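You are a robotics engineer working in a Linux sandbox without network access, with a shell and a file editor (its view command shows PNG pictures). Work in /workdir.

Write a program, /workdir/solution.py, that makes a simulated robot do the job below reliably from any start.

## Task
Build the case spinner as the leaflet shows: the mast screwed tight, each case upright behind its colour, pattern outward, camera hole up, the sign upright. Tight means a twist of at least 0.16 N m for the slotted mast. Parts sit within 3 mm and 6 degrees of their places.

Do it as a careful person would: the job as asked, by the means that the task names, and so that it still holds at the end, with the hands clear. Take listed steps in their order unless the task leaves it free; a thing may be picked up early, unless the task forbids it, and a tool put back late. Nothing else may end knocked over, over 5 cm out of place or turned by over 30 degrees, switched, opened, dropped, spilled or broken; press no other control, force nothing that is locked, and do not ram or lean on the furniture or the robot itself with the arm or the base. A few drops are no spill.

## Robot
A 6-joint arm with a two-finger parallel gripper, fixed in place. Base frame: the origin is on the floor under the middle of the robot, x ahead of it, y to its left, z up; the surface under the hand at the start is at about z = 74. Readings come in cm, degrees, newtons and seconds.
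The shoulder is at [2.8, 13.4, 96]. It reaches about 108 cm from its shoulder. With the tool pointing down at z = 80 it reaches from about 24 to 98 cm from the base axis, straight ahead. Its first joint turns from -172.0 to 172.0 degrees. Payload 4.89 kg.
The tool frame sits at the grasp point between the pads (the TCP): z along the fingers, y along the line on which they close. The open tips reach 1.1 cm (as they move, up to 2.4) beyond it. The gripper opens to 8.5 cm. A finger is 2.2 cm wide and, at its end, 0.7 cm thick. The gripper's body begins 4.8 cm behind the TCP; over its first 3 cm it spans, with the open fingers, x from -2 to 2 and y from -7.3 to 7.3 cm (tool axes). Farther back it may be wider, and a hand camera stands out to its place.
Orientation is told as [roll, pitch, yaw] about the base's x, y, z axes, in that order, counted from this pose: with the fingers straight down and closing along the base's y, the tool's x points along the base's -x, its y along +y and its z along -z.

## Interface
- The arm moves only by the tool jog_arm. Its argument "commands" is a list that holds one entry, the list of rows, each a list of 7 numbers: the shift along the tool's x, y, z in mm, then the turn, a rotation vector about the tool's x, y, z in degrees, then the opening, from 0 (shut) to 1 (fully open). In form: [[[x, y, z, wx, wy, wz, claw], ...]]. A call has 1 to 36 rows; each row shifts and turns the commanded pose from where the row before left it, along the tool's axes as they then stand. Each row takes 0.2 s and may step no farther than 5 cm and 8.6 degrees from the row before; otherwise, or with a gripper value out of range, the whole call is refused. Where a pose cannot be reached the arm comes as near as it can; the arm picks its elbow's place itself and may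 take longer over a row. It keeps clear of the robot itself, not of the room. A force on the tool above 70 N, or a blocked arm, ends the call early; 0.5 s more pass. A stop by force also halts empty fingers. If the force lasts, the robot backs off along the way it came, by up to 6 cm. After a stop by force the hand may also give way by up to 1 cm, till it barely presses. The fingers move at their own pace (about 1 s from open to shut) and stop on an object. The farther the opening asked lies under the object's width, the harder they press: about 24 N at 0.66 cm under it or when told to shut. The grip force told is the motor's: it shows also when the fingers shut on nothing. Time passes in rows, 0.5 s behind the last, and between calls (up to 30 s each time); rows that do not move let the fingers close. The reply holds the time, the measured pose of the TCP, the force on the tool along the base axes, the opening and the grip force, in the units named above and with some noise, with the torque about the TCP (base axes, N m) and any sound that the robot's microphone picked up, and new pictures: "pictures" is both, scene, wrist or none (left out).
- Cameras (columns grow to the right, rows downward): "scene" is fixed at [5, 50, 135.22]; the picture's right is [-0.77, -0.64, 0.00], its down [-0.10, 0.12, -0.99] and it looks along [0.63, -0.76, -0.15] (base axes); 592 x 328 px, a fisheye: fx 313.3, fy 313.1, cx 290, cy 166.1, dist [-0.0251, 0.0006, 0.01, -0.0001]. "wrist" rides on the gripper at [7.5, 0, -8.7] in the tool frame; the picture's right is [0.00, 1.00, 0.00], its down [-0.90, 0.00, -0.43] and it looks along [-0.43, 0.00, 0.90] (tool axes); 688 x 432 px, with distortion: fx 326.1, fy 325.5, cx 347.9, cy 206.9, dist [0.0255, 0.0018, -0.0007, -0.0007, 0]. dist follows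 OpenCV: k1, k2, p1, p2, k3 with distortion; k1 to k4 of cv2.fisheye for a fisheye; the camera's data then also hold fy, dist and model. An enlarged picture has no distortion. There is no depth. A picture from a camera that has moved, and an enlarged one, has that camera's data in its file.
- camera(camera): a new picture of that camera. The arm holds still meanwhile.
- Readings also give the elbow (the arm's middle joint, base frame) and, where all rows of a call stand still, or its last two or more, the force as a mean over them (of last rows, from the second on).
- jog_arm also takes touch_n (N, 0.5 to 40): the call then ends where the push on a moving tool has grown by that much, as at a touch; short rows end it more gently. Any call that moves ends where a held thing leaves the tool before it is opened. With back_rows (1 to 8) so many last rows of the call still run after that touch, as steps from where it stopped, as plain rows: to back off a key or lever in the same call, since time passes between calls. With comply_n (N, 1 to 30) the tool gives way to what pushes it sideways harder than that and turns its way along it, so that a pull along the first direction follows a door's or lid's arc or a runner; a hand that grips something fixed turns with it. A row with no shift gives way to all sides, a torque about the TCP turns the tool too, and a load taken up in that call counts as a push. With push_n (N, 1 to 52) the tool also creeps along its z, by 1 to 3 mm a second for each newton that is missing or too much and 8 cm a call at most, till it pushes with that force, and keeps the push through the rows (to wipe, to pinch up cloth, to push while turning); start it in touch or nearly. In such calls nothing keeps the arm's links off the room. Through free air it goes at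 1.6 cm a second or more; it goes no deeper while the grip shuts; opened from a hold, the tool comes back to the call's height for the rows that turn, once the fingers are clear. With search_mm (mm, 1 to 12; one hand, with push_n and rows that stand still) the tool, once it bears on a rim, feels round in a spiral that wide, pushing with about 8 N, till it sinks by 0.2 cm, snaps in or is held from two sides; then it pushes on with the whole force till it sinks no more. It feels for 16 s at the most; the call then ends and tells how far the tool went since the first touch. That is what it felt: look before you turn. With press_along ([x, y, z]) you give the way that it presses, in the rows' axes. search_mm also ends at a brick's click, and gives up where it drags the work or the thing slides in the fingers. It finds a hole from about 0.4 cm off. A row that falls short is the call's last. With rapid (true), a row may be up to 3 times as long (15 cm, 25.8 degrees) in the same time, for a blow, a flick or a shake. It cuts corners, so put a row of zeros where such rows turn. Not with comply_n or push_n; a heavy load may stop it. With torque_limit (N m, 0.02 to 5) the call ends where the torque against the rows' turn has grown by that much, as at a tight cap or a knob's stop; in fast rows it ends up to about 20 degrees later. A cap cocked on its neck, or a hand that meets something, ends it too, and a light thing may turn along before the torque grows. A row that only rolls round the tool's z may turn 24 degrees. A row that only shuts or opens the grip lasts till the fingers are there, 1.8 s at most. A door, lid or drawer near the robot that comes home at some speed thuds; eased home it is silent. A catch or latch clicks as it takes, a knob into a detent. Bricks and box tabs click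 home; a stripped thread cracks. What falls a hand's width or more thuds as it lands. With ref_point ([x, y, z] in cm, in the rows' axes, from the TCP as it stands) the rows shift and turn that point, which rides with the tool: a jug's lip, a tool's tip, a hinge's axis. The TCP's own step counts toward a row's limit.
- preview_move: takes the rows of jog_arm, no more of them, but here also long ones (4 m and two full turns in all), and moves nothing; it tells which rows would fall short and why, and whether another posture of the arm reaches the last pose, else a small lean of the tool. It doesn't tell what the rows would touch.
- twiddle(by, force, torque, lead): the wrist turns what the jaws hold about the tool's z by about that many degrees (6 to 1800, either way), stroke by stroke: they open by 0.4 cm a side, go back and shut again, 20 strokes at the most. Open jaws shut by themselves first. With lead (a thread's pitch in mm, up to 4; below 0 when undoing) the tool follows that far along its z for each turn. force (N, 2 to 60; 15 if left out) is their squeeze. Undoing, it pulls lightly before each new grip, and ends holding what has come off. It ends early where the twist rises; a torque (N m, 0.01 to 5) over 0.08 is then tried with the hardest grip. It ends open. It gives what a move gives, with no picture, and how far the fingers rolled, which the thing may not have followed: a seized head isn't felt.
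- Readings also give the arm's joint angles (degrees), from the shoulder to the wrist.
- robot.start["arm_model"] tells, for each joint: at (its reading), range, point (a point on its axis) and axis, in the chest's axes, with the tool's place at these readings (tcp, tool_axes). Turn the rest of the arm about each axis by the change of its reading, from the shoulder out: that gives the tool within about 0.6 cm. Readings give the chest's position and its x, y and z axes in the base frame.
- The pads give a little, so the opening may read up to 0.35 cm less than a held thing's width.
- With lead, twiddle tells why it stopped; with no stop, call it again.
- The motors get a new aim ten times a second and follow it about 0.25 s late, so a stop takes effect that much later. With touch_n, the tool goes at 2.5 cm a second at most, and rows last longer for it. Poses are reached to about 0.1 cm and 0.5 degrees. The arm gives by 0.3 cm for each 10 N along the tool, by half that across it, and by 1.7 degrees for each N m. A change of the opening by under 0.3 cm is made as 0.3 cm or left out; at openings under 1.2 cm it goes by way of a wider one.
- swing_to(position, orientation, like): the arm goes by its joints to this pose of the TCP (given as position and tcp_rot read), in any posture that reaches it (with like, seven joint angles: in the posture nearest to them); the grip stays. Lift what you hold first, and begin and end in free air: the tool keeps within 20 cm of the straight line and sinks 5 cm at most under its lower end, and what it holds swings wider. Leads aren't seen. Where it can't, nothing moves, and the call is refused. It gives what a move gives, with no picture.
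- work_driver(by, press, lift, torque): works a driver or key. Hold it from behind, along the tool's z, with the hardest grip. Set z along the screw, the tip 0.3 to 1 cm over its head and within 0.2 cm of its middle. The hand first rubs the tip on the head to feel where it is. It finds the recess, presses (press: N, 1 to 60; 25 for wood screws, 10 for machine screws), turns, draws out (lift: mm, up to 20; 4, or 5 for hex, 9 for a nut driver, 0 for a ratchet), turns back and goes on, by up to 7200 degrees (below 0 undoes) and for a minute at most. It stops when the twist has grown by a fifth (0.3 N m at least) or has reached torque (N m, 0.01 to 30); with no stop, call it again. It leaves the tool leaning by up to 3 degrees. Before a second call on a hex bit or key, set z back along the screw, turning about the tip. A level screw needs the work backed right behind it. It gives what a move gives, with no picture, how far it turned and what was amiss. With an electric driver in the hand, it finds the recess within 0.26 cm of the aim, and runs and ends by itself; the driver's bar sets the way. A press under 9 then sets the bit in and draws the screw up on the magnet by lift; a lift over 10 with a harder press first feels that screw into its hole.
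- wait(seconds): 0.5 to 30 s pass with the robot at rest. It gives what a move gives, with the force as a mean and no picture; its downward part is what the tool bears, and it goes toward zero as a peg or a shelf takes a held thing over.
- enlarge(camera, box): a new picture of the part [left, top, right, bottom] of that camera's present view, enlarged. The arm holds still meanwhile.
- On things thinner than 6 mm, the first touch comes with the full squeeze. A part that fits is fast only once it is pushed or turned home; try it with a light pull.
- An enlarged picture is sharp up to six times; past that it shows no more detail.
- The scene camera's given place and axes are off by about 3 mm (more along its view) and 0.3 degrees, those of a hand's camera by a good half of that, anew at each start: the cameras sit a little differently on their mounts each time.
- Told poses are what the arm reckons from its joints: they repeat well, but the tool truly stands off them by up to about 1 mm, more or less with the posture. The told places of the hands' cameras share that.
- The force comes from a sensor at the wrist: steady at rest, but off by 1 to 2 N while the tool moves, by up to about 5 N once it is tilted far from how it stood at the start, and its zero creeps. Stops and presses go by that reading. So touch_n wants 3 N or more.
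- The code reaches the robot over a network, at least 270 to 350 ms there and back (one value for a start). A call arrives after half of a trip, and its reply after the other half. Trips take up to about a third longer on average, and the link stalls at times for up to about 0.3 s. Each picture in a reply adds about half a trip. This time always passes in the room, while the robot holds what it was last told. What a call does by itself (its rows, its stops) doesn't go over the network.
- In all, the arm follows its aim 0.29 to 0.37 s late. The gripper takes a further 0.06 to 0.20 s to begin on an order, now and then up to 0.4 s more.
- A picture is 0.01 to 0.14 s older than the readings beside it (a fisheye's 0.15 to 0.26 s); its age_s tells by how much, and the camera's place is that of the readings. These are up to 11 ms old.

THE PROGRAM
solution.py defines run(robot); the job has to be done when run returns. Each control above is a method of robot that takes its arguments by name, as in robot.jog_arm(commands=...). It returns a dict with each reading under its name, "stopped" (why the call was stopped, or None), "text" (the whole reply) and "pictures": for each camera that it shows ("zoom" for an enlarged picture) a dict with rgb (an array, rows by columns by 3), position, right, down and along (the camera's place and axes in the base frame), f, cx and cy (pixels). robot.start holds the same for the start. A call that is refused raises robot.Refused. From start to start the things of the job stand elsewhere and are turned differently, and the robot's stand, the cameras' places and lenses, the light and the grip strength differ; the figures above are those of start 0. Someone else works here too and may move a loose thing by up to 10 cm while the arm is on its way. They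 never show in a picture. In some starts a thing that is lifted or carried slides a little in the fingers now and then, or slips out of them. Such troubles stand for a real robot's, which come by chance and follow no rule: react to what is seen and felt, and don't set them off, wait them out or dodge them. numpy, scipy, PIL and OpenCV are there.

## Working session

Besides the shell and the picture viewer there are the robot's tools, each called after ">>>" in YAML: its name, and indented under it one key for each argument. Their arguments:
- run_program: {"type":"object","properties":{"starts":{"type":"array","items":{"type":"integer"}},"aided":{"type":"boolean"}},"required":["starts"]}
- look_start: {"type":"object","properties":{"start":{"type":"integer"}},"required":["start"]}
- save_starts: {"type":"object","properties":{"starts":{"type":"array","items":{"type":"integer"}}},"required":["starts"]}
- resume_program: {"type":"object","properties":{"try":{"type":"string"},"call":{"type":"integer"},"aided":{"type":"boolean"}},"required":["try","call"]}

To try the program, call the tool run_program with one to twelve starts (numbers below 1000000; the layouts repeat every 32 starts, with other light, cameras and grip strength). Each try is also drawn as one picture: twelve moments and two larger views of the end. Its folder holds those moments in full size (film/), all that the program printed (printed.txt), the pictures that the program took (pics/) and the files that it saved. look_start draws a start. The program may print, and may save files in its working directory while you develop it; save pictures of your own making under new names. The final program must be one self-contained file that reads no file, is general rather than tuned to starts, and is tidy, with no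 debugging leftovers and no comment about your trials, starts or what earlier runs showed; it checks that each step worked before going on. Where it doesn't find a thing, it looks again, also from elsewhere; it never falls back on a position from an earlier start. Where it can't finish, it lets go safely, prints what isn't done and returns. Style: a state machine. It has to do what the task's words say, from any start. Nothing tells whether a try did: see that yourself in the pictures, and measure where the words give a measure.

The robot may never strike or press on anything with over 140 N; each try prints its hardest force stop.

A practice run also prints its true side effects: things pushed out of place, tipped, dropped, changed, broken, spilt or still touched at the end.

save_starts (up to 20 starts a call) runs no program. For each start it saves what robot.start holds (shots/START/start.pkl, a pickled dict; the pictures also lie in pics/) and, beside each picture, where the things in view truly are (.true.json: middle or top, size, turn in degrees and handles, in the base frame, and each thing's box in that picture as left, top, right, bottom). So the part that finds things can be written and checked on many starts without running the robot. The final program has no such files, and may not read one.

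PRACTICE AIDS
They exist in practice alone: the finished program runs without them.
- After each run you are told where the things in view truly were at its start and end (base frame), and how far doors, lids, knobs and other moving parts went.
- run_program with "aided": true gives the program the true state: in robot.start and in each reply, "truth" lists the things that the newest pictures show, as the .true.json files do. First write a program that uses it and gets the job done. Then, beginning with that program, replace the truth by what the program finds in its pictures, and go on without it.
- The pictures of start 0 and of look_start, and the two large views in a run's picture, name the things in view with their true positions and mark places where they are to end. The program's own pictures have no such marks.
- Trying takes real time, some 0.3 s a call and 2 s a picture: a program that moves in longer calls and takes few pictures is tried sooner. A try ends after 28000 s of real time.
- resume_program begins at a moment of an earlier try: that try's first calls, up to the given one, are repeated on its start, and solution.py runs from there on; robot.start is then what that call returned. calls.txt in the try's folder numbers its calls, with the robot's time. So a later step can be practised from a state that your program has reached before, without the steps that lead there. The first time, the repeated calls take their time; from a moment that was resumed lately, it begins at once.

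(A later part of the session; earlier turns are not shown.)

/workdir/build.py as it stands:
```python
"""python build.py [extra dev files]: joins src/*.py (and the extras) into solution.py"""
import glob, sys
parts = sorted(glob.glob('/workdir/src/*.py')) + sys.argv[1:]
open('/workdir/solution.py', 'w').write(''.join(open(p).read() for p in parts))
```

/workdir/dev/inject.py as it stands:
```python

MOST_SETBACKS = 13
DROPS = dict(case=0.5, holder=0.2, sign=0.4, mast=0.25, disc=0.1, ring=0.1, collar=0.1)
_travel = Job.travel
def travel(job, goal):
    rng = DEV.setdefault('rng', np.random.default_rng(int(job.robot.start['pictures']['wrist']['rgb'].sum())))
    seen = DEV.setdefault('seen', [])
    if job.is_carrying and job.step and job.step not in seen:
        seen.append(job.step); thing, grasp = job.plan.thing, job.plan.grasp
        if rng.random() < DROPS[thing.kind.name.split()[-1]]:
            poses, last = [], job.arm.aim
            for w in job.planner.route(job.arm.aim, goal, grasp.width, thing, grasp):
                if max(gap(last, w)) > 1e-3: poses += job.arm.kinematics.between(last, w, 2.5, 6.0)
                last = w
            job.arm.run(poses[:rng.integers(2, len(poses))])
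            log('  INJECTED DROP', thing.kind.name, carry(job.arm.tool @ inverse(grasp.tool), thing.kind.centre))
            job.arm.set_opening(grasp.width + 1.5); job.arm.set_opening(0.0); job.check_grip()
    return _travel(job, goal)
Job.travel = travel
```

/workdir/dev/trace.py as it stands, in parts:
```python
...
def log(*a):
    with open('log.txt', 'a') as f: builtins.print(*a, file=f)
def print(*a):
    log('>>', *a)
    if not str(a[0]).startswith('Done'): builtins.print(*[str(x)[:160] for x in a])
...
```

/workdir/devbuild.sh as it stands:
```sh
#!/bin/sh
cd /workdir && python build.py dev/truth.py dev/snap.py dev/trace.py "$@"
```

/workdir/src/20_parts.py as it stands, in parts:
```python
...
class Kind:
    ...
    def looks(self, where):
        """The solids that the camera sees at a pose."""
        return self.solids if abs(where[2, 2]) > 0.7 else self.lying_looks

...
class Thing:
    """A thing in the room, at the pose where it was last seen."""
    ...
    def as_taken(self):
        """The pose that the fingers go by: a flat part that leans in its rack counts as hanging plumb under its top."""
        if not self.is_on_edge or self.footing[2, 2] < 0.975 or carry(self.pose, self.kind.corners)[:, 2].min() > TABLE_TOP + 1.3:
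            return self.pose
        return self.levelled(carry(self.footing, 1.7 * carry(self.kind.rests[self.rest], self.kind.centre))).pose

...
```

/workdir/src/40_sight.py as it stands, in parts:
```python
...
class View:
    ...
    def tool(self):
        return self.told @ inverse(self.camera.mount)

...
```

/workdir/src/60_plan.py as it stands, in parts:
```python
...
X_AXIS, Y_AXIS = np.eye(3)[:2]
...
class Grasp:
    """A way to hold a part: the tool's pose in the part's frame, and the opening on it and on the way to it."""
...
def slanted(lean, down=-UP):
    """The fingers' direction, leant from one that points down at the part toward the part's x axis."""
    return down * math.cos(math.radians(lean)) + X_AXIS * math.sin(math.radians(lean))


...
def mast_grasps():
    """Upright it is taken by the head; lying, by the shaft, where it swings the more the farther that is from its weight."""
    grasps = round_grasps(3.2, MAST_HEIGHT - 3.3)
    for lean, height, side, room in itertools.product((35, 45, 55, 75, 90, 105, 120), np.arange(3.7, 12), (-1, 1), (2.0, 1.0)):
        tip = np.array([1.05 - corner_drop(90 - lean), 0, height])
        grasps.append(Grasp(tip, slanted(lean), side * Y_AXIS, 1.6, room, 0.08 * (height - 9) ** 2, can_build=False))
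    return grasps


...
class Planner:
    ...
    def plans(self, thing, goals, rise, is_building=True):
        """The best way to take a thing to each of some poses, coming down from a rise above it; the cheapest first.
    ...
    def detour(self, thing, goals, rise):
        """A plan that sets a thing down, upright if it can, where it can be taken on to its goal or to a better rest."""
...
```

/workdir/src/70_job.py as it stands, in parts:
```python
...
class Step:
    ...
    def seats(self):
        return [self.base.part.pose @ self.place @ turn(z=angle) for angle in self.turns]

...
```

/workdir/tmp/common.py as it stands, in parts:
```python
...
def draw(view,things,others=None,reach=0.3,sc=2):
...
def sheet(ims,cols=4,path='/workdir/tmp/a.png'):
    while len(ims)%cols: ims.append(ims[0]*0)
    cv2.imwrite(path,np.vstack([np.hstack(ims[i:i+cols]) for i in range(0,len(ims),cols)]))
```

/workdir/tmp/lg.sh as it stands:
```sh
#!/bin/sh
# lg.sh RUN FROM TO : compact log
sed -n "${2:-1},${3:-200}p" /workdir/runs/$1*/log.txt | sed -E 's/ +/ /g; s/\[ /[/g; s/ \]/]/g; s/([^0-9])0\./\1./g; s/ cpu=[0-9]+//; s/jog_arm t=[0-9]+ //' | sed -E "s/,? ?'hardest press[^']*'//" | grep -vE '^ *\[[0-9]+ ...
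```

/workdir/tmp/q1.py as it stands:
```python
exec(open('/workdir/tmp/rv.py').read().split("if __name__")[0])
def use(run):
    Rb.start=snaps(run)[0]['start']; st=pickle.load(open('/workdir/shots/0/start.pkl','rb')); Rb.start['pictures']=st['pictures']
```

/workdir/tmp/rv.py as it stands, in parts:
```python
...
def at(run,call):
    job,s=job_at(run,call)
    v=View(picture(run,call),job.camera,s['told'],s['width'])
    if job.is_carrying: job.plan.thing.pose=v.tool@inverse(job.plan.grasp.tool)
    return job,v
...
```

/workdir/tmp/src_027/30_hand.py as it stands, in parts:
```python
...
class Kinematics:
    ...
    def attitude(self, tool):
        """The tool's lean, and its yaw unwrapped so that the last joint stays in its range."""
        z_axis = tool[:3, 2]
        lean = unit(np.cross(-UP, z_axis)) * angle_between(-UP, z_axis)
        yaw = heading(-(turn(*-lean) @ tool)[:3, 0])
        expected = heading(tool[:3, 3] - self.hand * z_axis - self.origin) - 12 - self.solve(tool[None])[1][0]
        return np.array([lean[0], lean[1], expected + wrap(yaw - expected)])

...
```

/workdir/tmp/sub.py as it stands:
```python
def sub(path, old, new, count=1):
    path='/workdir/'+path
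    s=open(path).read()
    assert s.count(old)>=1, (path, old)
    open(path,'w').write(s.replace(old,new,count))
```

```bash
cd /workdir && cat tmp/p1.py | tail -32; python - <<'E'
import sys; sys.path.insert(0,'tmp')
from sub import sub
sub('src/60_plan.py','''        grasps.append(Grasp(tip, slanted(lean), side * Y_AXIS, 1.6, room, 0.08 * (height - 9) ** 2, can_build=False))
''','''        if height > 6.5 or lean > 60:
            grasps.append(Grasp(tip, slanted(lean), side * Y_AXIS, 1.6, room, 0.08 * (height - 9) ** 2, can_build=False))
''')
E
for l in 2 21 28; do OMP_NUM_THREADS=1 python tmp/p1.py $l 2>&1 | tail -3 | cut -c1-200; done
```

```text
        if not W.every(CASES[c]): W.add(truth_thing(dict(name=c+' x case',centre=[f[0]+11.3,f[1]+OFF[c],82.3],yaw=-90,tilt=92)))
    if not W.every(MAT): W.add(Thing(MAT,shift(*W.the(FOOT).middle[:2],74)))
    W.add(Thing(MAST_PEG,W.the(FOOT).pose@shift(3.5,-14)))
    return job
if __name__=='__main__':
  for a in sys.argv[1:]:
    n=int(a.rstrip('f')); job=layout(n,a.endswith('f')); W=job.world; P=job.planner; t0=time.process_time(); out=[]
    if W.missing(): out.append('missing '+','.join(k.name for k in W.missing()))
    W.missing=lambda:[]
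    job.steps[0].part=W.the(FOOT); aim=job.arm.aim; prev=8.5
    for i in range(25):
        try: s=job.choose()
        except Trouble as e:
            out.append('!!'+str(e))
            due=next(d for st in job.stages for d in [[x for x in st if x.part is None]] if d)
            for x in due:
                if not W.loose(x.kind): W.add(Thing(x.kind,np.eye(4)))
                th=W.loose(x.kind)[0]; th.pose=x.seats()[0]; th.base=x.base.part; x.part=th
            continue
        if s is State.SEARCH: W.add(Thing(COLLAR,W.the(FOOT).pose@shift(-5,13))); continue
        if s is not State.REACH: break
        p=job.plan; g=p.grasp; th=p.thing; tag=''
        hover=th.pose@g.tool@shift(z=-APPROACH)
        try:
            if len(P.route(aim,hover,min(g.opening,prev)))!=3: tag+='r'
            if len(P.route(shift(z=LIFT)@th.pose@g.tool,shift(z=p.rise+SAG)@p.goal@shift(y=-1.3*bool(job.step and job.step.base.kind is HOLDER))@g.tool,g.width,th,g))!=3: tag+='c'
        except Trouble: tag+='!!route'
        lean=angle_between((p.goal@g.tool)[:3,2],-UP)
        out.append(f"{'' if job.step else '~'}{th.kind.name[:2]}{p.cost:.1f}{'/%d'%round(lean) if lean>3 else ''}{tag}")
        prev=g.opening; th.pose=p.goal; aim=shift(z=RETREAT)@p.goal@g.tool
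        if job.step: th.base=job.step.base.part; job.step.part=th
    print(a,f'{time.process_time()-t0:.0f}s',' '.join(out),flush=True)
2 14s ri3.2 di0.4 co3.4 ~ma4.8/13 ~ma1.8/45 ma0.0 ho1.2/15 ho1.4/15 ho2.4/15 ~ho2.8/55 ho3.4/30 pi0.5 or0.8 gr1.0c bl1.4/10c si0.4
21 13s ri3.2 di0.4 co3.3 ~ma3.7/32 ~ma1.7/55 ma0.0 ho1.1/15 ho1.4/15 ho1.8/15 ho2.4/15 gr0.5 pi0.6 or0.7 bl0.8 si0.2
28 14s ri3.2 ~ma5.6/55 di0.4 co3.3 ma0.0 ho1.3/15 ho1.5/15 ho2.4/15 ~ho2.5/45 ho3.6/30c pi0.7 gr0.8 or1.0/10 bl2.6/20 si0.3
```

```bash
cd /workdir && ./devbuild.sh dev/inject.py && python -c "import ast;ast.parse(open('solution.py').read())" && cp -r src tmp/src_028
```

```text
(no output)
```

>>> run_program:
  starts: [192,196,199,201,202,204,208,210,212,214,194,195]
  aided: true

```text
start 192: the program ran to its end; ended at 1820 s after 705 calls; force stops 0; side effects: none; picture: runs/028_start192/film.png
truly, at the start (base frame, cm): wide bearing ring middle [71.6, 30.5, 75.2], turned 84.0 degrees; small collar middle [62.0, 29.4, 75.2], turned 137.0 degrees; case holder middle [55.3, 1.2, 77.8], turned -18.0 degrees; orange flower case middle [80.8, 36.5, 82.3], turned -90.0 degrees; case holder middle [52.7, -20.6, 77.0], turned 88.0 degrees; green star case middle [80.8, -15.5, 82.3], turned -90.0 degrees; case holder middle [66.0, -3.9, 77.8], turned -54.0 degrees; blue dragon case middle [80.8, 48.5, 82.3], turned -90.0 degrees; case holder middle [67.0, -16.0, 77.8], turned -115.0 degrees; pink dotted case middle [80.8, -3.5, 82.3], turned -90.0 degrees; spinner disc middle [57.6, 46.2, 76.1], turned -76.0 degrees; shop sign middle [73.0, -11.5, 77.8], turned -90.0 degrees; slotted mast middle [73.0, 2.5, 82.7], turned -90.0 degrees; spinner foot middle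 [69.5, 16.5, 78.4], turned -90.0 degrees; spinner work mat middle [69.5, 16.5, 75.6], turned -90.0 degrees
truly, at the end (base frame, cm): small collar middle [69.5, 16.5, 79.9], turned 136.0 degrees; case holder middle [63.7, 16.4, 80.3], turned -89.0 degrees; orange flower case middle [63.4, 16.5, 85.8], turned -89.0 degrees; case holder middle [69.6, 10.7, 80.3], turned 1.0 degrees; green star case middle [69.5, 10.5, 85.8], turned 1.0 degrees; case holder middle [75.3, 16.5, 80.3], turned 90.0 degrees; blue dragon case middle [75.6, 16.6, 85.8], turned 90.0 degrees; case holder middle [69.4, 22.3, 80.3], turned -180.0 degrees; pink dotted case middle [69.4, 22.7, 85.8], turned -180.0 degrees; spinner disc middle [69.5, 16.5, 78.2], turned -89.0 degrees; shop sign middle [72.4, 4.4, 81.0], turned 90.0 degrees; slotted mast middle [69.5, 16.5, 88.4], turned -86.0 degrees; spinner work mat middle [69.5, 16.5, 75.6], turned -90.0 degrees; black dummy phone middle [97.3, 21.1, 143.5], turned -92.0 degrees; leaflet middle [103.4, 15.2, 87.3], turned -91.0 degrees; white dummy phone middle [97.3, 29.7, 143.5], turned -87.0 degrees
Trouble in state CARRY: the holder slipped out of the fingers
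Trouble in state CARRY: the holder slipped out of the fingers
Trouble in state CARRY: the holder slipped out of the fingers
Trouble in state CARRY: the blue case slipped out of the fingers
Trouble in state CARRY: the sign slipped out of the fingers
Trouble in state CHOOSE: there is no way to put the sign in the slot
Trouble in state CHOOSE: there is no way to put the sign in the slot
Trouble in state SEARCH: the sign cannot be found
Trouble in state CHOOSE: there is no way to put the sign in the slot
Trouble in state CHOOSE: there is no way to put the sign in the slot
Trouble in state REACH: the sign is not where it was
Trouble in state CHOOSE: there is no way to put the sign in the slot
Trouble in state CHOOSE: there is no way to put the sign in the slot
Not done: the sign in the slot

start 196: the program ran to its end; ended at 1280 s after 516 calls; force stops 0; side effects: none; picture: runs/028_start196/film.png
truly, at the start (base frame, cm): wide bearing ring middle [50.1, 12.1, 75.2], turned 50.0 degrees; small collar middle [65.0, 28.1, 75.2], turned 17.0 degrees; case holder middle [53.5, 4.6, 77.8], turned -23.0 degrees; orange flower case middle [75.8, 36.5, 82.3], turned -90.0 degrees; case holder middle [51.6, -17.6, 77.8], turned -137.0 degrees; green star case middle [75.8, -15.5, 82.3], turned -90.0 degrees; case holder middle [60.4, -4.9, 77.8], turned 151.0 degrees; blue dragon case middle [75.8, 48.5, 82.3], turned -90.0 degrees; case holder middle [62.5, -18.2, 77.8], turned -136.0 degrees; pink dotted case middle [75.8, -3.5, 82.3], turned -90.0 degrees; spinner disc middle [57.8, 45.9, 76.1], turned -70.0 degrees; shop sign middle [68.0, -11.5, 77.8], turned -90.0 degrees; slotted mast middle [68.0, 2.5, 82.7], turned -90.0 degrees
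truly, at the end (base frame, cm): case holder middle [70.2, 16.2, 80.3], turned 88.0 degrees; orange flower case middle [58.3, 16.7, 85.8], turned -93.0 degrees; case holder middle [64.2, 10.7, 80.3], turned -2.0 degrees; green star case middle [64.2, 10.5, 85.8], turned -2.0 degrees; case holder middle [64.7, 22.3, 80.3], turned 177.0 degrees; blue dragon case middle [70.6, 16.3, 85.8], turned 88.0 degrees; case holder middle [58.7, 16.7, 80.3], turned -93.0 degrees; pink dotted case middle [64.8, 22.6, 85.8], turned 177.0 degrees; spinner disc middle [64.5, 16.5, 78.2], turned -92.0 degrees; shop sign middle [64.5, 16.5, 97.7], turned 91.0 degrees; slotted mast middle [64.5, 16.5, 88.4], turned -89.0 degrees; spinner work mat middle [64.5, 16.5, 75.6], turned -90.0 degrees; leaflet middle [94.0, 16.5, 87.3], turned -90.0 degrees; small pink argyle case middle [92.3, 11.9, 143.4], turned -92.0 degrees
Trouble in state CARRY: the ring slipped out of the fingers
Trouble in state CARRY: the collar slipped out of the fingers
Trouble in state CARRY: the holder slipped out of the fingers
Trouble in state TAKE: the holder slipped out of the fingers
Trouble in state CARRY: the green case slipped out of the fingers
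The case spinner is built.

start 199: the program ran to its end; ended at 1387 s after 548 calls; force stops 0; side effects: none; picture: runs/028_start199/film.png
truly, at the start (base frame, cm): wide bearing ring middle [55.5, 7.1, 75.2], turned 83.0 degrees; small collar middle [62.7, 18.4, 75.2], turned -39.0 degrees; case holder middle [58.3, -16.2, 77.8], turned -90.0 degrees; orange flower case middle [80.8, 26.5, 82.3], turned -90.0 degrees; case holder middle [60.4, -31.1, 77.8], turned 75.0 degrees; green star case middle [80.8, -25.5, 82.3], turned -90.0 degrees; case holder middle [65.0, -12.5, 77.8], turned -90.0 degrees; blue dragon case middle [80.8, 38.5, 82.3], turned -90.0 degrees; case holder middle [66.3, -22.7, 77.8], turned 8.0 degrees; pink dotted case middle [80.8, -13.5, 82.3], turned -90.0 degrees; spinner disc middle [65.0, 34.5, 76.1], turned -70.0 degrees; shop sign middle [73.0, -21.5, 77.8], turned -90.0 degrees; slotted mast middle [73.0, -7.5, 82.7], turned -90.0 degrees; spinner foot middle [69.5, 6.5, 78.4], turned -90.0 degrees; spinner work mat middle [69.5, 6.5, 75.6], turned -90.0 degrees
truly, at the end (base frame, cm): small collar middle [69.5, 6.6, 79.9], turned -41.0 degrees; case holder middle [75.3, 6.5, 80.3], turned 90.0 degrees; orange flower case middle [63.4, 6.6, 85.8], turned -90.0 degrees; case holder middle [69.5, 12.3, 80.3], turned -179.0 degrees; green star case middle [69.4, 0.4, 85.7], turned 1.0 degrees; case holder middle [63.7, 6.6, 80.3], turned -90.0 degrees; blue dragon case middle [75.6, 6.5, 85.8], turned 90.0 degrees; case holder middle [69.5, 0.7, 80.3], turned 1.0 degrees; pink dotted case middle [76.4, 19.6, 75.4], turned 53.0 degrees; spinner disc middle [69.5, 6.5, 78.2], turned -90.0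 degrees; shop sign middle [73.0, -21.5, 77.8], turned -90.0 degrees; slotted mast middle [69.5, 6.5, 88.4], turned -81.0 degrees; spinner work mat middle [69.5, 6.5, 75.6], turned -90.0 degrees; leaflet middle [103.0, 6.8, 87.3], turned -88.0 degrees; black dummy phone middle [97.3, 11.1, 143.5], turned -92.0 degrees; white dummy phone middle [97.3, 19.7, 143.5], turned -87.0 degrees
Trouble in state TAKE: the holder slipped out of the fingers
Trouble in state CARRY: the pink case slipped out of the fingers
Trouble in state CARRY: the blue case slipped out of the fingers
Trouble in state CHOOSE: there is no way to put the pink case in its holder
Trouble in state CHOOSE: there is no way to put the pink case in its holder
Trouble in state CHOOSE: there is no way to put the pink case in its holder
Trouble in state CHOOSE: there is no way to put the pink case in its holder
Trouble in state CHOOSE: there is no way to put the pink case in its holder
Trouble in state CHOOSE: there is no way to put the pink case in its holder
Trouble in state CHOOSE: there is no way to put the pink case in its holder
Trouble in state CHOOSE: there is no way to put the pink case in its holder
Trouble in state CHOOSE: there is no way to put the pink case in its holder
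Trouble in state CHOOSE: there is no way to put the pink case in its holder
Not done: the pink case in its holder, the sign in the slot

start 201: the program ran to its end; ended at 1373 s after 564 calls; force stops 0; side effects: none; picture: runs/028_start201/film.png
truly, at the start (base frame, cm): wide bearing ring middle [66.4, 14.5, 75.2], turned 175.0 degrees; small collar middle [80.0, 22.4, 75.2], turned 79.0 degrees; case holder middle [67.8, -17.4, 77.8], turned 125.0 degrees; orange flower case middle [90.8, 31.5, 82.3], turned -90.0 degrees; case holder middle [75.2, -7.5, 77.8], turned -4.0 degrees; green star case middle [90.8, -20.5, 82.3], turned -90.0 degrees; case holder middle [60.7, -16.4, 77.0], turned -90.0 degrees; blue dragon case middle [90.8, 43.5, 82.3], turned -90.0 degrees; case holder middle [78.0, -23.0, 77.8], turned -58.0 degrees; pink dotted case middle [90.8, -8.5, 82.3], turned -90.0 degrees; spinner disc middle [72.8, 41.0, 76.1], turned 55.0 degrees; shop sign middle [83.0, -16.5, 77.8], turned -90.0 degrees; slotted mast middle [83.0, -2.5, 82.7], turned -90.0 degrees
truly, at the end (base frame, cm): small collar middle [79.5, 11.5, 79.9], turned -14.0 degrees; case holder middle [76.7, 16.5, 80.3], turned -151.0 degrees; orange flower case middle [90.7, 31.5, 82.3], turned -90.0 degrees; case holder middle [82.3, 6.4, 80.3], turned 29.0 degrees; green star case middle [96.0, 20.1, 78.6], turned 120.0 degrees; case holder middle [89.2, 17.8, 77.4], turned 122.0 degrees; blue dragon case middle [90.7, 43.5, 82.3], turned -90.0 degrees; case holder middle [74.4, 8.6, 80.3], turned -61.0 degrees; pink dotted case middle [68.8, -0.5, 76.7], turned -54.0 degrees; spinner disc middle [79.5, 11.5, 78.2], turned 29.0 degrees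; shop sign middle [83.0, -16.5, 77.8], turned -90.0 degrees; slotted mast middle [79.5, 11.5, 88.4], turned -84.0 degrees; spinner work mat middle [79.5, 11.5, 75.6], turned -90.0 degrees; leaflet middle [109.0, 11.5, 87.3], turned -90.0 degrees; black dummy phone middle [107.3, 16.1, 143.5], turned -92.0 degrees; white dummy phone middle [107.3, 24.7, 143.5], turned -87.0 degrees
Trouble in state TAKE: the ring is not between the fingers
Trouble in state CARRY: the disc slipped out of the fingers
Trouble in state CARRY: the holder slipped out of the fingers
Trouble in state CHECK: the holder behind green is not as it should be
Trouble in state REACH: the holder is not where it was
Trouble in state CARRY: the pink case slipped out of the fingers
Trouble in state CARRY: the green case slipped out of the fingers
No longer in its place: the holder behind green
Trouble in state CHOOSE: there is no way to put the holder behind green
Trouble in state CHOOSE: there is no way to put the holder behind green
Trouble in state CHOOSE: there is no way to put the holder behind green
Trouble in state CHOOSE: there is no way to put the holder behind green
Trouble in state CHOOSE: there is no way to put the holder behind green
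Trouble in state CHOOSE: there is no way to put the holder behind green
Not done: the holder behind green, the blue case in its holder, the pink case in its holder, the orange case in its holder, the green case in its holder, the sign in the

start 202: the program ran to its end; ended at 1356 s after 558 calls; force stops 0; side effects: none; picture: runs/028_start202/film.png
truly, at the start (base frame, cm): wide bearing ring middle [60.1, 15.4, 75.2], turned -137.0 degrees; small collar middle [71.0, 20.0, 75.2], turned -90.0 degrees; case holder middle [54.6, 10.4, 77.0], turned -90.0 degrees; orange flower case middle [85.8, 26.5, 82.3], turned -90.0 degrees; case holder middle [62.1, -22.6, 77.8], turned -116.0 degrees; green star case middle [85.8, -25.5, 82.3], turned -90.0 degrees; case holder middle [55.2, -8.5, 77.0], turned -106.0 degrees; blue dragon case middle [85.8, 38.5, 82.3], turned -90.0 degrees; case holder middle [70.0, -25.5, 77.8], turned -90.0 degrees; pink dotted case middle [85.8, -13.5, 82.3], turned -90.0 degrees; spinner disc middle [65.0, 36.2, 76.1], turned 20.0 degrees; shop sign middle [78.0, -21.5, 77.8], turned -90.0 degrees; slotted mast middle [78.0, -7.5, 82.7], turned -90.0 degrees
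truly, at the end (base frame, cm): small collar middle [74.5, 6.5, 79.9], turned -68.0 degrees; case holder middle [74.6, 12.3, 80.3], turned 180.0 degrees; orange flower case middle [74.6, 0.6, 85.8], turned 0.0 degrees; case holder middle [74.5, 0.7, 80.3], turned 0.0 degrees; green star case middle [86.3, 1.7, 76.7], turned -9.0 degrees; case holder middle [80.4, 6.5, 80.3], turned 90.0 degrees; blue dragon case middle [74.5, 12.6, 85.8], turned 180.0 degrees; case holder middle [68.7, 6.5, 80.3], turned -90.0 degrees; pink dotted case middle [68.4, 6.5, 85.8], turned -90.0 degrees; spinner disc middle [74.5, 6.5, 78.2], turned 0.0 degrees; shop sign middle [78.0, -21.5, 77.8], turned -90.0 degrees; slotted mast middle [74.5, 6.5, 88.4], turned -81.0 degrees; spinner work mat middle [74.5, 6.5, 75.6], turned -90.0 degrees; leaflet middle [104.0, 6.5, 87.3], turned -90.0 degrees; black dummy phone middle [102.3, 11.1, 143.5], turned -92.0 degrees; white dummy phone middle [102.3, 19.7, 143.5], turned -87.0 degrees
Trouble in state TAKE: the disc is not between the fingers
Trouble in state CARRY: the orange case slipped out of the fingers
No longer in its place: the green case in its holder
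Trouble in state REACH: the green case is not where it was
Trouble in state CHOOSE: there is no way to put the green case in its holder
Trouble in state CHOOSE: there is no way to put the green case in its holder
Trouble in state CHOOSE: there is no way to put the green case in its holder
Trouble in state CHOOSE: there is no way to put the green case in its holder
Trouble in state CHOOSE: there is no way to put the green case in its holder
Trouble in state CHOOSE: there is no way to put the green case in its holder
Trouble in state CHOOSE: there is no way to put the green case in its holder
Trouble in state CHOOSE: there is no way to put the green case in its holder
Trouble in state CHOOSE: there is no way to put the green case in its holder
Trouble in state CHOOSE: there is no way to put the green case in its holder
Not done: the green case in its holder, the sign in the slot

start 204: the program ran to its end; ended at 1780 s after 722 calls; force stops 0; side effects: none; picture: runs/028_start204/film.png
truly, at the start (base frame, cm): wide bearing ring middle [52.4, 13.2, 75.2], turned -112.0 degrees; small collar middle [61.0, 30.0, 75.2], turned -90.0 degrees; case holder middle [50.0, 24.8, 77.8], turned 90.0 degrees; orange flower case middle [75.8, 36.5, 82.3], turned -90.0 degrees; case holder middle [46.0, -8.8, 77.0], turned 88.0 degrees; green star case middle [75.8, -15.5, 82.3], turned -90.0 degrees; case holder middle [45.6, 8.6, 77.0], turned -89.0 degrees; blue dragon case middle [75.8, 48.5, 82.3], turned -90.0 degrees; case holder middle [61.1, -14.8, 77.8], turned 5.0 degrees; pink dotted case middle [75.8, -3.5, 82.3], turned -90.0 degrees; spinner disc middle [60.0, 44.5, 76.1], turned -70.0 degrees; shop sign middle [68.0, -11.5,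 77.8], turned -90.0 degrees; slotted mast middle [68.0, 2.5, 82.7], turned -90.0 degrees; spinner foot middle [64.5, 16.5, 78.4], turned -90.0 degrees; spinner work mat middle [64.5, 16.5, 75.6], turned -90.0 degrees
truly, at the end (base frame, cm): small collar middle [64.3, 16.4, 79.9], turned -74.0 degrees; case holder middle [58.6, 16.6, 80.3], turned -93.0 degrees; orange flower case middle [58.2, 16.6, 85.8], turned -93.0 degrees; case holder middle [64.6, 22.2, 80.3], turned 177.0 degrees; green star case middle [64.0, 10.3, 85.8], turned -2.0 degrees; case holder middle [70.2, 16.2, 80.3], turned 88.0 degrees; blue dragon case middle [70.5, 16.1, 85.8], turned 88.0 degrees; case holder middle [64.0, 10.7, 80.3], turned -2.0 degrees; pink dotted case middle [64.7, 22.5, 85.8], turned 177.0 degrees; spinner disc middle [64.3, 16.4, 78.2], turned -93.0 degrees; shop sign middle [64.4, 16.5, 97.7], turned -86.0 degrees; slotted mast middle [64.3, 16.4, 88.4], turned -86.0 degrees; spinner work mat middle [64.5, 16.5, 75.6], turned -90.0 degrees; leaflet middle [94.0, 16.5, 87.3], turned -90.0 degrees; black dummy phone middle [92.3, 21.1, 143.5], turned -92.0 degrees; white dummy phone middle [92.3, 29.7, 143.5], turned -87.0 degrees
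Trouble in state CARRY: the collar slipped out of the fingers
Trouble in state CARRY: the holder slipped out of the fingers
Trouble in state CARRY: the holder slipped out of the fingers
Trouble in state CARRY: the holder slipped out of the fingers
Trouble in state CARRY: the holder slipped out of the fingers
Trouble in state CARRY: the green case slipped out of the fingers
Trouble in state LOWER: the pink case cannot be put down as it is held
Trouble in state CARRY: the blue case slipped out of the fingers
The case spinner is built.

start 208: the program ran to its end; ended at 2035 s after 812 calls; force stops 0; side effects: none; picture: runs/028_start208/film.png
truly, at the start (base frame, cm): wide bearing ring middle [67.0, 21.7, 75.2], turned -57.0 degrees; small collar middle [76.0, 23.8, 75.2], turned -179.0 degrees; case holder middle [76.6, -9.3, 77.8], turned -75.0 degrees; orange flower case middle [90.8, 31.5, 82.3], turned -90.0 degrees; case holder middle [69.2, -26.5, 77.8], turned -127.0 degrees; green star case middle [90.8, -20.5, 82.3], turned -90.0 degrees; case holder middle [64.3, -0.6, 77.8], turned 0.0 degrees; blue dragon case middle [90.8, 43.5, 82.3], turned -90.0 degrees; case holder middle [75.0, -20.5, 77.8], turned -90.0 degrees; pink dotted case middle [90.8, -8.5, 82.3], turned -90.0 degrees; spinner disc middle [75.0, 39.5, 76.1], turned -70.0 degrees; shop sign middle [83.0, -16.5, 77.8], turned -90.0 degrees; slotted mast middle [83.0, -2.5, 82.7], turned -90.0 degrees
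truly, at the end (base frame, cm): small collar middle [79.4, 11.4, 79.9], turned -155.0 degrees; case holder middle [85.1, 11.0, 80.3], turned 85.0 degrees; orange flower case middle [73.2, 11.9, 85.8], turned -95.0 degrees; case holder middle [79.8, 17.3, 80.3], turned 176.0 degrees; green star case middle [79.0, 5.3, 85.8], turned -4.0 degrees; case holder middle [79.0, 5.6, 80.3], turned -4.0 degrees; blue dragon case middle [85.5, 11.0, 85.8], turned 85.0 degrees; case holder middle [73.6, 11.9, 80.3], turned -95.0 degrees; pink dotted case middle [79.9, 17.6, 85.8], turned 176.0 degrees; spinner disc middle [79.4, 11.4, 78.2], turned -94.0 degrees; shop sign middle [82.2, -14.7, 76.4], turned 74.0 degrees; slotted mast middle [79.3, 11.5, 88.4], turned -84.0 degrees; spinner work mat middle [79.5, 11.5, 75.6], turned -90.0 degrees; leaflet middle [109.0, 11.5, 87.3], turned -90.0 degrees
Trouble in state TAKE: the ring is not between the fingers
Trouble in state CARRY: the holder slipped out of the fingers
Trouble in state CARRY: the holder slipped out of the fingers
Trouble in state CARRY: the holder slipped out of the fingers
Trouble in state CARRY: the pink case slipped out of the fingers
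Trouble in state TAKE: the pink case is not between the fingers
Trouble in state TAKE: the pink case is not between the fingers
Trouble in state TAKE: the pink case is not between the fingers
Trouble in state TAKE: the pink case is not between the fingers
Trouble in state TAKE: the pink case is not between the fingers
Trouble in state LOWER: the pink case does not go into its place
Trouble in state LOWER: the pink case does not go into its place
Trouble in state CARRY: the sign slipped out of the fingers
Not done: the sign in the slot

start 210: the program ran to its end; ended at 1246 s after 500 calls; force stops 0; side effects: none; picture: runs/028_start210/film.png
truly, at the start (base frame, cm): wide bearing ring middle [55.2, 8.1, 75.2], turned 90.0 degrees; small collar middle [66.0, 15.0, 75.2], turned -90.0 degrees; case holder middle [62.8, -12.2, 77.8], turned 134.0 degrees; orange flower case middle [80.8, 21.5, 82.3], turned -90.0 degrees; case holder middle [50.0, -6.5, 77.0], turned 97.0 degrees; green star case middle [80.8, -30.5, 82.3], turned -90.0 degrees; case holder middle [55.1, -29.9, 77.8], turned -149.0 degrees; blue dragon case middle [80.8, 33.5, 82.3], turned -90.0 degrees; case holder middle [67.3, -24.4, 77.8], turned -86.0 degrees; pink dotted case middle [80.8, -18.5, 82.3], turned -90.0 degrees; spinner disc middle [65.0, 29.5, 76.1], turned -70.0 degrees; shop sign middle [73.0, -26.5, 77.8], turned -90.0 degrees; slotted mast middle [73.0, -12.5, 82.7], turned -90.0 degrees
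truly, at the end (base frame, cm): small collar middle [69.5, 1.5, 79.9], turned -85.0 degrees; case holder middle [69.2, 7.3, 80.3], turned -177.0 degrees; orange flower case middle [80.7, 21.5, 82.3], turned -90.0 degrees; case holder middle [75.3, 1.7, 80.3], turned 93.0 degrees; green star case middle [80.7, -30.5, 82.3], turned -90.0 degrees; case holder middle [65.7, 1.2, 80.2], turned -87.0 degrees; blue dragon case middle [80.7, 33.5, 82.3], turned -90.0 degrees; case holder middle [69.7, -4.3, 80.3], turned 3.0 degrees; pink dotted case middle [80.7, -18.5, 82.3], turned -90.0 degrees; spinner disc middle [69.5, 1.5, 78.2], turned -87.0 degrees; shop sign middle [73.0, -26.5, 77.8], turned -90.0 degrees; slotted mast middle [69.5, 1.5, 88.4], turned -82.0 degrees; spinner work mat middle [69.5, 1.5, 75.6], turned -90.0 degrees; leaflet middle [102.6, 4.2, 87.3], turned -91.0 degrees
Trouble in state CARRY: the disc slipped out of the fingers
Trouble in state CARRY: the holder slipped out of the fingers
Trouble in state CHOOSE: there is no way to put the holder behind orange
Trouble in state REACH: the holder is not where it was
Trouble in state CHOOSE: there is no way to put the holder behind orange
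Trouble in state REACH: the holder is not where it was
Trouble in state CHOOSE: there is no way to put the holder behind orange
Trouble in state CHOOSE: there is no way to put the holder behind orange
Trouble in state TAKE: the fingers met something on their way to the holder
Trouble in state TAKE: the fingers met something on their way to the holder
Trouble in state CHOOSE: there is no way to put the holder behind orange
Trouble in state REACH: the holder is not where it was
Trouble in state TAKE: the fingers met something on their way to the holder
Not done: the holder behind orange, the blue case in its holder, the pink case in its holder, the orange case in its holder, the green case in its holder, the sign in the

start 212: the program ran to its end; ended at 1296 s after 510 calls; force stops 0; side effects: none; picture: runs/028_start212/film.png
truly, at the start (base frame, cm): wide bearing ring middle [66.1, 17.9, 75.2], turned 152.0 degrees; small collar middle [80.0, 28.3, 75.2], turned 38.0 degrees; case holder middle [76.4, 2.5, 77.8], turned -112.0 degrees; orange flower case middle [90.8, 36.5, 82.3], turned -90.0 degrees; case holder middle [70.0, -13.7, 77.8], turned -81.0 degrees; green star case middle [90.8, -15.5, 82.3], turned -90.0 degrees; case holder middle [65.1, -20.9, 77.8], turned -87.0 degrees; blue dragon case middle [90.8, 48.5, 82.3], turned -90.0 degrees; case holder middle [76.8, -14.2, 77.8], turned -96.0 degrees; pink dotted case middle [90.8, -3.5, 82.3], turned -90.0 degrees; spinner disc middle [75.0, 44.5, 76.1], turned -70.0 degrees; shop sign middle [83.0, -11.5, 77.8], turned -90.0 degrees; slotted mast middle [83.0, 2.5, 82.7], turned -90.0 degrees; spinner foot middle [79.5, 16.5, 78.4], turned -90.0 degrees; spinner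 work mat middle [79.5, 16.5, 75.6], turned -90.0 degrees
truly, at the end (base frame, cm): small collar middle [79.5, 16.5, 79.9], turned -51.0 degrees; case holder middle [73.8, 16.5, 80.3], turned -90.0 degrees; orange flower case middle [73.4, 16.5, 85.8], turned -90.0 degrees; case holder middle [79.5, 10.7, 80.3], turned 0.0 degrees; green star case middle [79.6, 10.4, 85.7], turned 0.0 degrees; case holder middle [79.5, 22.3, 80.3], turned 180.0 degrees; blue dragon case middle [85.6, 16.5, 85.8], turned 89.0 degrees; case holder middle [85.3, 16.5, 80.3], turned 89.0 degrees; pink dotted case middle [82.8, -4.6, 79.6], turned -92.0 degrees; spinner disc middle [79.5, 16.5, 78.2], turned -90.0 degrees; shop sign middle [83.1, -11.5, 77.8], turned -90.0 degrees; slotted mast middle [79.5, 16.5, 88.4], turned -82.0 degrees; spinner work mat middle [79.5, 16.5, 75.6], turned -90.0 degrees; leaflet middle [109.0, 16.5, 87.3], turned -90.0 degrees; black dummy phone middle [107.3, 21.1, 143.5], turned -92.0 degrees; white dummy phone middle [107.3, 29.7, 143.5], turned -87.0 degrees
Trouble in state CARRY: the pink case slipped out of the fingers
Trouble in state CHOOSE: there is no way to put the pink case in its holder
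Trouble in state CHOOSE: there is no way to put the pink case in its holder
Trouble in state CHOOSE: there is no way to put the pink case in its holder
Trouble in state CHOOSE: there is no way to put the pink case in its holder
Trouble in state CHOOSE: there is no way to put the pink case in its holder
Trouble in state CHOOSE: there is no way to put the pink case in its holder
Trouble in state CHOOSE: there is no way to put the pink case in its holder
Trouble in state CHOOSE: there is no way to put the pink case in its holder
Trouble in state CHOOSE: there is no way to put the pink case in its holder
Trouble in state CHOOSE: there is no way to put the pink case in its holder
Trouble in state CHOOSE: there is no way to put the pink case in its holder
Trouble in state CHOOSE: there is no way to put the pink case in its holder
Not done: the pink case in its holder, the sign in the slot

start 214: the program ran to its end; ended at 1320 s after 514 calls; force stops 0; side effects: none; picture: runs/028_start214/film.png
truly, at the start (base frame, cm): wide bearing ring middle [50.1, 24.3, 75.2], turned 60.0 degrees; small collar middle [61.0, 35.0, 75.2], turned -90.0 degrees; case holder middle [50.4, 5.4, 77.8], turned 77.0 degrees; orange flower case middle [75.8, 41.5, 82.3], turned -90.0 degrees; case holder middle [45.9, -9.0, 77.0], turned -66.0 degrees; green star case middle [75.8, -10.5, 82.3], turned -90.0 degrees; case holder middle [59.1, 0.8, 77.8], turned 90.0 degrees; blue dragon case middle [75.8, 53.5, 82.3], turned -90.0 degrees; case holder middle [62.6, -11.1, 77.8], turned -86.0 degrees; pink dotted case middle [75.8, 1.5, 82.3], turned -90.0 degrees; spinner disc middle [53.5, 50.4, 76.1], turned 83.0 degrees; shop sign middle [68.0, -6.5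, 77.8], turned -90.0 degrees; slotted mast middle [68.0, 7.5, 82.7], turned -90.0 degrees; spinner foot middle [64.5, 21.5, 78.4], turned -90.0 degrees; spinner work mat middle [64.5, 21.5, 75.6], turned -90.0 degrees; leaflet middle [94.0, 21.5, 87.3], turned -90.0 degrees
truly, at the end (base frame, cm): small collar middle [64.4, 21.5, 79.9], turned -121.0 degrees; case holder middle [61.3, 16.5, 80.3], turned -31.0 degrees; orange flower case middle [69.6, 18.3, 85.8], turned 59.0 degrees; case holder middle [69.3, 18.5, 80.3], turned 59.0 degrees; green star case middle [67.6, 26.8, 85.8], turned 149.0 degrees; case holder middle [59.4, 24.5, 80.3], turned -122.0 degrees; blue dragon case middle [59.1, 24.7, 85.8], turned -122.0 degrees; case holder middle [67.4, 26.5, 80.3], turned 149.0 degrees; pink dotted case middle [61.2, 16.2, 85.8], turned -31.0 degrees; spinner disc middle [64.4, 21.5, 78.2], turned 59.0 degrees; shop sign middle [64.4, 21.4, 97.7], turned 97.0 degrees; slotted mast middle [64.4, 21.5, 88.4], turned -83.0 degrees; spinner work mat middle [64.5, 21.5, 75.6], turned -90.0 degrees; leaflet middle [94.0, 21.5, 87.3], turned -90.0 degrees; small pink argyle case middle [92.3, 16.9, 143.4], turned -92.0 degrees
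Trouble in state CARRY: the holder slipped out of the fingers
Trouble in state CARRY: the blue case slipped out of the fingers
Trouble in state LOWER: the blue case does not go into its place
The case spinner is built.

start 194: the program ran to its end; ended at 1521 s after 589 calls; force stops 0; side effects: none; picture: runs/028_start194/film.png
truly, at the start (base frame, cm): wide bearing ring middle [61.0, 8.6, 75.2], turned -158.0 degrees; small collar middle [70.4, 17.9, 75.2], turned -69.0 degrees; case holder middle [68.8, -33.4, 77.8], turned -7.0 degrees; orange flower case middle [85.8, 26.5, 82.3], turned -90.0 degrees; case holder middle [61.2, -24.9, 77.8], turned 47.0 degrees; green star case middle [85.8, -25.5, 82.3], turned -90.0 degrees; case holder middle [54.5, -9.4, 74.9], turned 85.0 degrees; blue dragon case middle [85.8, 38.5, 82.3], turned -90.0 degrees; case holder middle [73.1, -21.7, 77.8], turned 88.0 degrees; pink dotted case middle [85.8, -13.5, 82.3], turned -90.0 degrees; spinner disc middle [63.2, 33.7, 76.1], turned 114.0 degrees; shop sign middle [78.0, -21.5, 77.8], turned -90.0 degrees; slotted mast middle [76.6, -5.5, 76.2], turned 174.0 degrees
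truly, at the end (base frame, cm): small collar middle [74.8, 6.7, 79.9], turned -5.0 degrees; case holder middle [80.6, 6.9, 80.3], turned 92.0 degrees; orange flower case middle [89.2, 19.0, 77.2], turned 140.0 degrees; case holder middle [74.7, 12.5, 80.3], turned -179.0 degrees; green star case middle [85.8, -25.4, 82.3], turned -90.0 degrees; case holder middle [69.0, 6.6, 80.3], turned -89.0 degrees; blue dragon case middle [85.7, 38.6, 82.3], turned -90.0 degrees; case holder middle [75.0, 0.9, 80.3], turned 2.0 degrees; pink dotted case middle [75.1, 0.6, 85.7], turned 2.0 degrees; spinner disc middle [74.8, 6.7, 78.2], turned 92.0 degrees; shop sign middle [78.1, -21.4, 77.8], turned -90.0 degrees; slotted mast middle [74.8, 6.7, 88.4], turned 179.0 degrees; leaflet middle [104.0, 6.5, 87.3], turned -90.0 degrees; spinner work mat middle [74.6, 6.6, 75.6], turned -90.0 degrees; black dummy phone middle [102.3, 11.1, 143.5], turned -92.0 degrees; white dummy phone middle [102.3, 19.7, 143.5], turned -87.0 degrees
Trouble in state TAKE: the fingers did not shut on the mast
Trouble in state TAKE: the fingers did not shut on the mast
Trouble in state TAKE: the fingers did not shut on the mast
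Trouble in state TAKE: the fingers did not shut on the mast
Trouble in state TAKE: the fingers did not shut on the mast
Trouble in state TAKE: the fingers did not shut on the mast
Trouble in state TAKE: the fingers did not shut on the mast
Trouble in state TAKE: the fingers did not shut on the mast
Trouble in state TAKE: the fingers did not shut on the mast
Trouble in state CARRY: the mast slipped out of the fingers
Trouble in state CARRY: the holder slipped out of the fingers
Trouble in state CARRY: the holder slipped out of the fingers
Trouble in state CARRY: the orange case slipped out of the fingers
Not done: the blue case in its holder, the orange case in its holder, the green case in its holder, the sign in the slot

start 195: the program ran to its end; ended at 1864 s after 743 calls; force stops 0; side effects: none; picture: runs/028_start195/film.png
truly, at the start (base frame, cm): wide bearing ring middle [50.7, 2.6, 75.2], turned 75.0 degrees; small collar middle [55.5, 24.9, 75.2], turned 58.0 degrees; case holder middle [47.0, -8.2, 77.0], turned -79.0 degrees; orange flower case middle [75.8, 31.5, 82.3], turned -90.0 degrees; case holder middle [53.0, -20.5, 77.8], turned -90.0 degrees; green star case middle [75.8, -20.5, 82.3], turned -90.0 degrees; case holder middle [45.4, -22.6, 77.0], turned 96.0 degrees; blue dragon case middle [75.8, 43.5, 82.3], turned -90.0 degrees; case holder middle [59.4, -21.5, 77.8], turned 41.0 degrees; pink dotted case middle [75.8, -8.5, 82.3], turned -90.0 degrees; spinner disc middle [57.9, 40.5, 76.1], turned 102.0 degrees; shop sign middle [68.0, -16.5, 77.8], turned -90.0 degrees; slotted mast middle [68.3, -3.9, 76.2], turned 112.0 degrees
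truly, at the end (base frame, cm): small collar middle [64.4, 11.5, 79.9], turned 59.0 degrees; case holder middle [69.5, 8.6, 80.3], turned 61.0 degrees; orange flower case middle [69.8, 8.5, 85.8], turned 61.0 degrees; case holder middle [61.6, 6.4, 80.3], turned -29.0 degrees; green star case middle [67.4, 16.6, 85.8], turned 151.0 degrees; case holder middle [67.3, 16.6, 80.3], turned 151.0 degrees; blue dragon case middle [59.1, 14.5, 85.8], turned -119.0 degrees; case holder middle [59.4, 14.3, 80.3], turned -119.0 degrees; pink dotted case middle [61.5, 6.1, 85.8], turned -29.0 degrees; spinner disc middle [64.4, 11.5, 78.2], turned 61.0 degrees; shop sign middle [63.9, -16.4, 75.0], turned -90.0 degrees; slotted mast middle [64.4, 11.5, 88.4], turned 146.0 degrees; spinner work mat middle [64.5, 11.5, 75.6], turned -90.0 degrees; leaflet middle [94.0, 11.5, 87.3], turned -90.0 degrees; black dummy phone middle [92.3, 16.1, 143.5], turned -92.0 degrees; white dummy phone middle [92.3, 24.7, 143.5], turned -87.0 degrees
Trouble in state CARRY: the pink case slipped out of the fingers
Trouble in state CARRY: the blue case slipped out of the fingers
Trouble in state CARRY: the green case slipped out of the fingers
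Trouble in state CARRY: the orange case slipped out of the fingers
Trouble in state CHOOSE: there is no way to put the green case in its holder
Trouble in state CHOOSE: there is no way to put the green case in its holder
Trouble in state CARRY: the green case slipped out of the fingers
Trouble in state CARRY: the sign slipped out of the fingers
Trouble in state CHOOSE: there is no way to put the sign in the slot
Trouble in state CHOOSE: there is no way to put the sign in the slot
Trouble in state CHOOSE: there is no way to put the sign in the slot
Trouble in state CHOOSE: there is no way to put the sign in the slot
Trouble in state CHOOSE: there is no way to put the sign in the slot
Not done: the sign in the slot
```

```bash
cd /workdir; sh tmp/lg.sh 028_start194 1 4000 200 | sed -n '/DETOUR mast/,$p' | grep -v "fit\[.*spinner" | head -34
```

```text
 plan DETOUR mast cost=1.7 from [76.67 -5.41 76.21] lying att=[-.12 -2.16 -6.61] to att=[. -2.2 -.] tcp=[-1.46 . 10.7] w=1.6 open=3.6
 fit[103] mast SEATED s=.87 n=171 d=[.06 -.07 .06] r=[-.2 .2 -.] err [.07 .18 -.1] tilt 88.0/88
 at pick: err [.01 .23 -.01] tilt 87.8/88
TAKE call=103 t=254
 [106] p=[79.32, -6.23, 77.57] F=[.1, -2.1, 1.9] w=3.63 
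 fit[107] mast AT_HAND s=.82 n=193 d=[.01 -.08 .05] r=[-.3 .1 .] err [.05 .18 -.03] tilt 87.9/88
>> Trouble in state TAKE: the fingers did not shut on the mast
RECOVER call=108 t=271
REVIEW call=110 t=276
 plan DETOUR mast cost=1.8 from [76.65 -5.82 76.17] lying att=[-2.17 -16.97 -7.84] to att=[-8.6 -14.9 -30.] tcp=[-1.66 . 10.05] w=1.6 open=3.6
 fit[121] mast SEATED s=.84 n=172 d=[-.06 -.09 .1] r=[-.3 .6 .] err [.17 .14 -.03] tilt 88.4/88
 at pick: err [.08 .2 -.01] tilt 87.8/88
TAKE call=121 t=298
 [124] p=[78.56, -6.15, 77.68] F=[.7, .3, -.2] w=3.63 
 fit[125] mast AT_HAND s=.72 n=188 d=[.01 -.02 .12] r=[-.1 . .] err [.2 .16 -.02] tilt 87.8/88
>> Trouble in state TAKE: the fingers did not shut on the mast
RECOVER call=126 t=315
REVIEW call=128 t=320
 plan DETOUR mast cost=1.8 from [76.7 -5.84 76.18] lying att=[-.17 -2.17 -10.63] to att=[1.91 -1.1 60.] tcp=[-1.46 . 9.7] w=1.6 open=3.6
 fit[139] mast SEATED s=.82 n=185 d=[.06 -.07 .07] r=[-.2 .3 .] err [.2 .09 -.11] tilt 88.1/88
 at pick: err [.14 .14 -.01] tilt 87.8/88
TAKE call=139 t=343
 [142] p=[78.27, -6.22, 77.5] F=[.3, .8, .1] w=3.59 
 fit[143] mast AT_HAND s=.81 n=201 d=[. -.04 .05] r=[-.1 . -.] err [.18 .09 -.02] tilt 87.8/88
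>> Trouble in state TAKE: the fingers did not shut on the mast
RECOVER call=144 t=359
REVIEW call=146 t=365
 plan DETOUR mast cost=2.0 from [76.68 -5.81 76.18] lying att=[-6.84 -31.46 -12.81] to att=[-16.1 -27.89 -30.] tcp=[-1.67 . 9.45] w=1.6 open=3.6
 fit[157] mast SEATED s=.72 n=183 d=[-.14 -.07 .07] r=[-.2 .8 -.] err [.14 .07 .03] tilt 88.6/88
 at pick: err [.08 .13 -.01] tilt 87.8/88
TAKE call=157 t=388
 [160] p=[78.16, -6.29, 77.76] F=[.8, .4, -1.0] w=3.63 
 fit[161] mast AT_HAND s=.63 n=191 d=[. -.05 .11] r=[-.1 .1 -.] err [.18 .07 -.02] tilt 87.9/88
>> Trouble in state TAKE: the fingers did not shut on the mast
```

```bash
cd /workdir && cat >> tmp/q1.py <<'E'
def stuck(run):
    """call of the first 'no way' choose"""
    c=None; out=[]
    for l in open(f'/workdir/runs/{run}/log.txt'):
        if l.startswith('CHOOSE'): c=int(l.split('call=')[1].split()[0])
        if 'no way' in l: out.append(c)
    return out
def show(items,cols=3,scale=0.66):
    ims=[]
    for run,c in items:
        use(run); job,v=at(run,c); T=[t for t in job.world.things if not t.is_lost]
        im=draw(v,T,T,sc=1); cv2.putText(im,f'{run[-3:]}:{c}',(5,25),0,0.9,(0,255,255),2); ims.append(cv2.resize(im,None,fx=scale,fy=scale,interpolation=cv2.INTER_AREA))
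    sheet(ims,cols)
def chain(job,step,thing):
    import time
    for i in range(5):
        t0=time.time()
        p=next(iter(job.planner.plans(thing,step.seats(),step.rise)),None); fin=p is not None
        p=p or job.planner.detour(thing,step.seats(),step.rise)
        if not p: print('NONE'); return
        K=job.arm.kinematics
        print('final' if fin else 'detour', f'c={p.cost:.1f}', thing.rest, K.attitude(thing.as_taken@p.grasp.tool).round(), '->', Thing(thing.kind,p.goal).rest, p.goal[:3,3].round(), K.attitude(p.goal@p.grasp.tool).round(), 'tcp',p.grasp.tool[:3,3].round(1),p.grasp.width,round(p.grasp.opening,1), f'{time.time()-t0:.1f}s')
        if fin: return
        thing.pose=p.goal
E
OMP_NUM_THREADS=1 python - <<'E'
exec(open('/workdir/tmp/q1.py').read())
items=[]
for n in (192,199,201,202,210,212,195):
    run=f'028_start{n}'; S=stuck(run); print(n,S)
    for c in ([S[0]] if n!=195 else [S[0],S[-1]]):
        L=[x for x in looks(run,'search') if x>c][:3]
        # looks in the search that follows, but with the state before it
        items.append((run,L[1]))
items.append(('028_start194',looks('028_start194','take')[3]))
show(items)
E
```

```text
192 [545, 571, 611, 637, 679, 705]
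199 [440, 452, 464, 476, 488, 500, 512, 524, 536, 548]
201 [504, 516, 528, 540, 552, 564]
202 [450, 462, 474, 486, 498, 510, 522, 534, 546, 558]
210 [264, 308, 368, 396, 450]
212 [378, 390, 402, 414, 426, 438, 450, 462, 474, 486, 498, 510]
195 [551, 563, 695, 707, 719, 731, 743]Traceback (most recent call last):
  File "<stdin>", line 8, in <module>
IndexError: list index out of range
```

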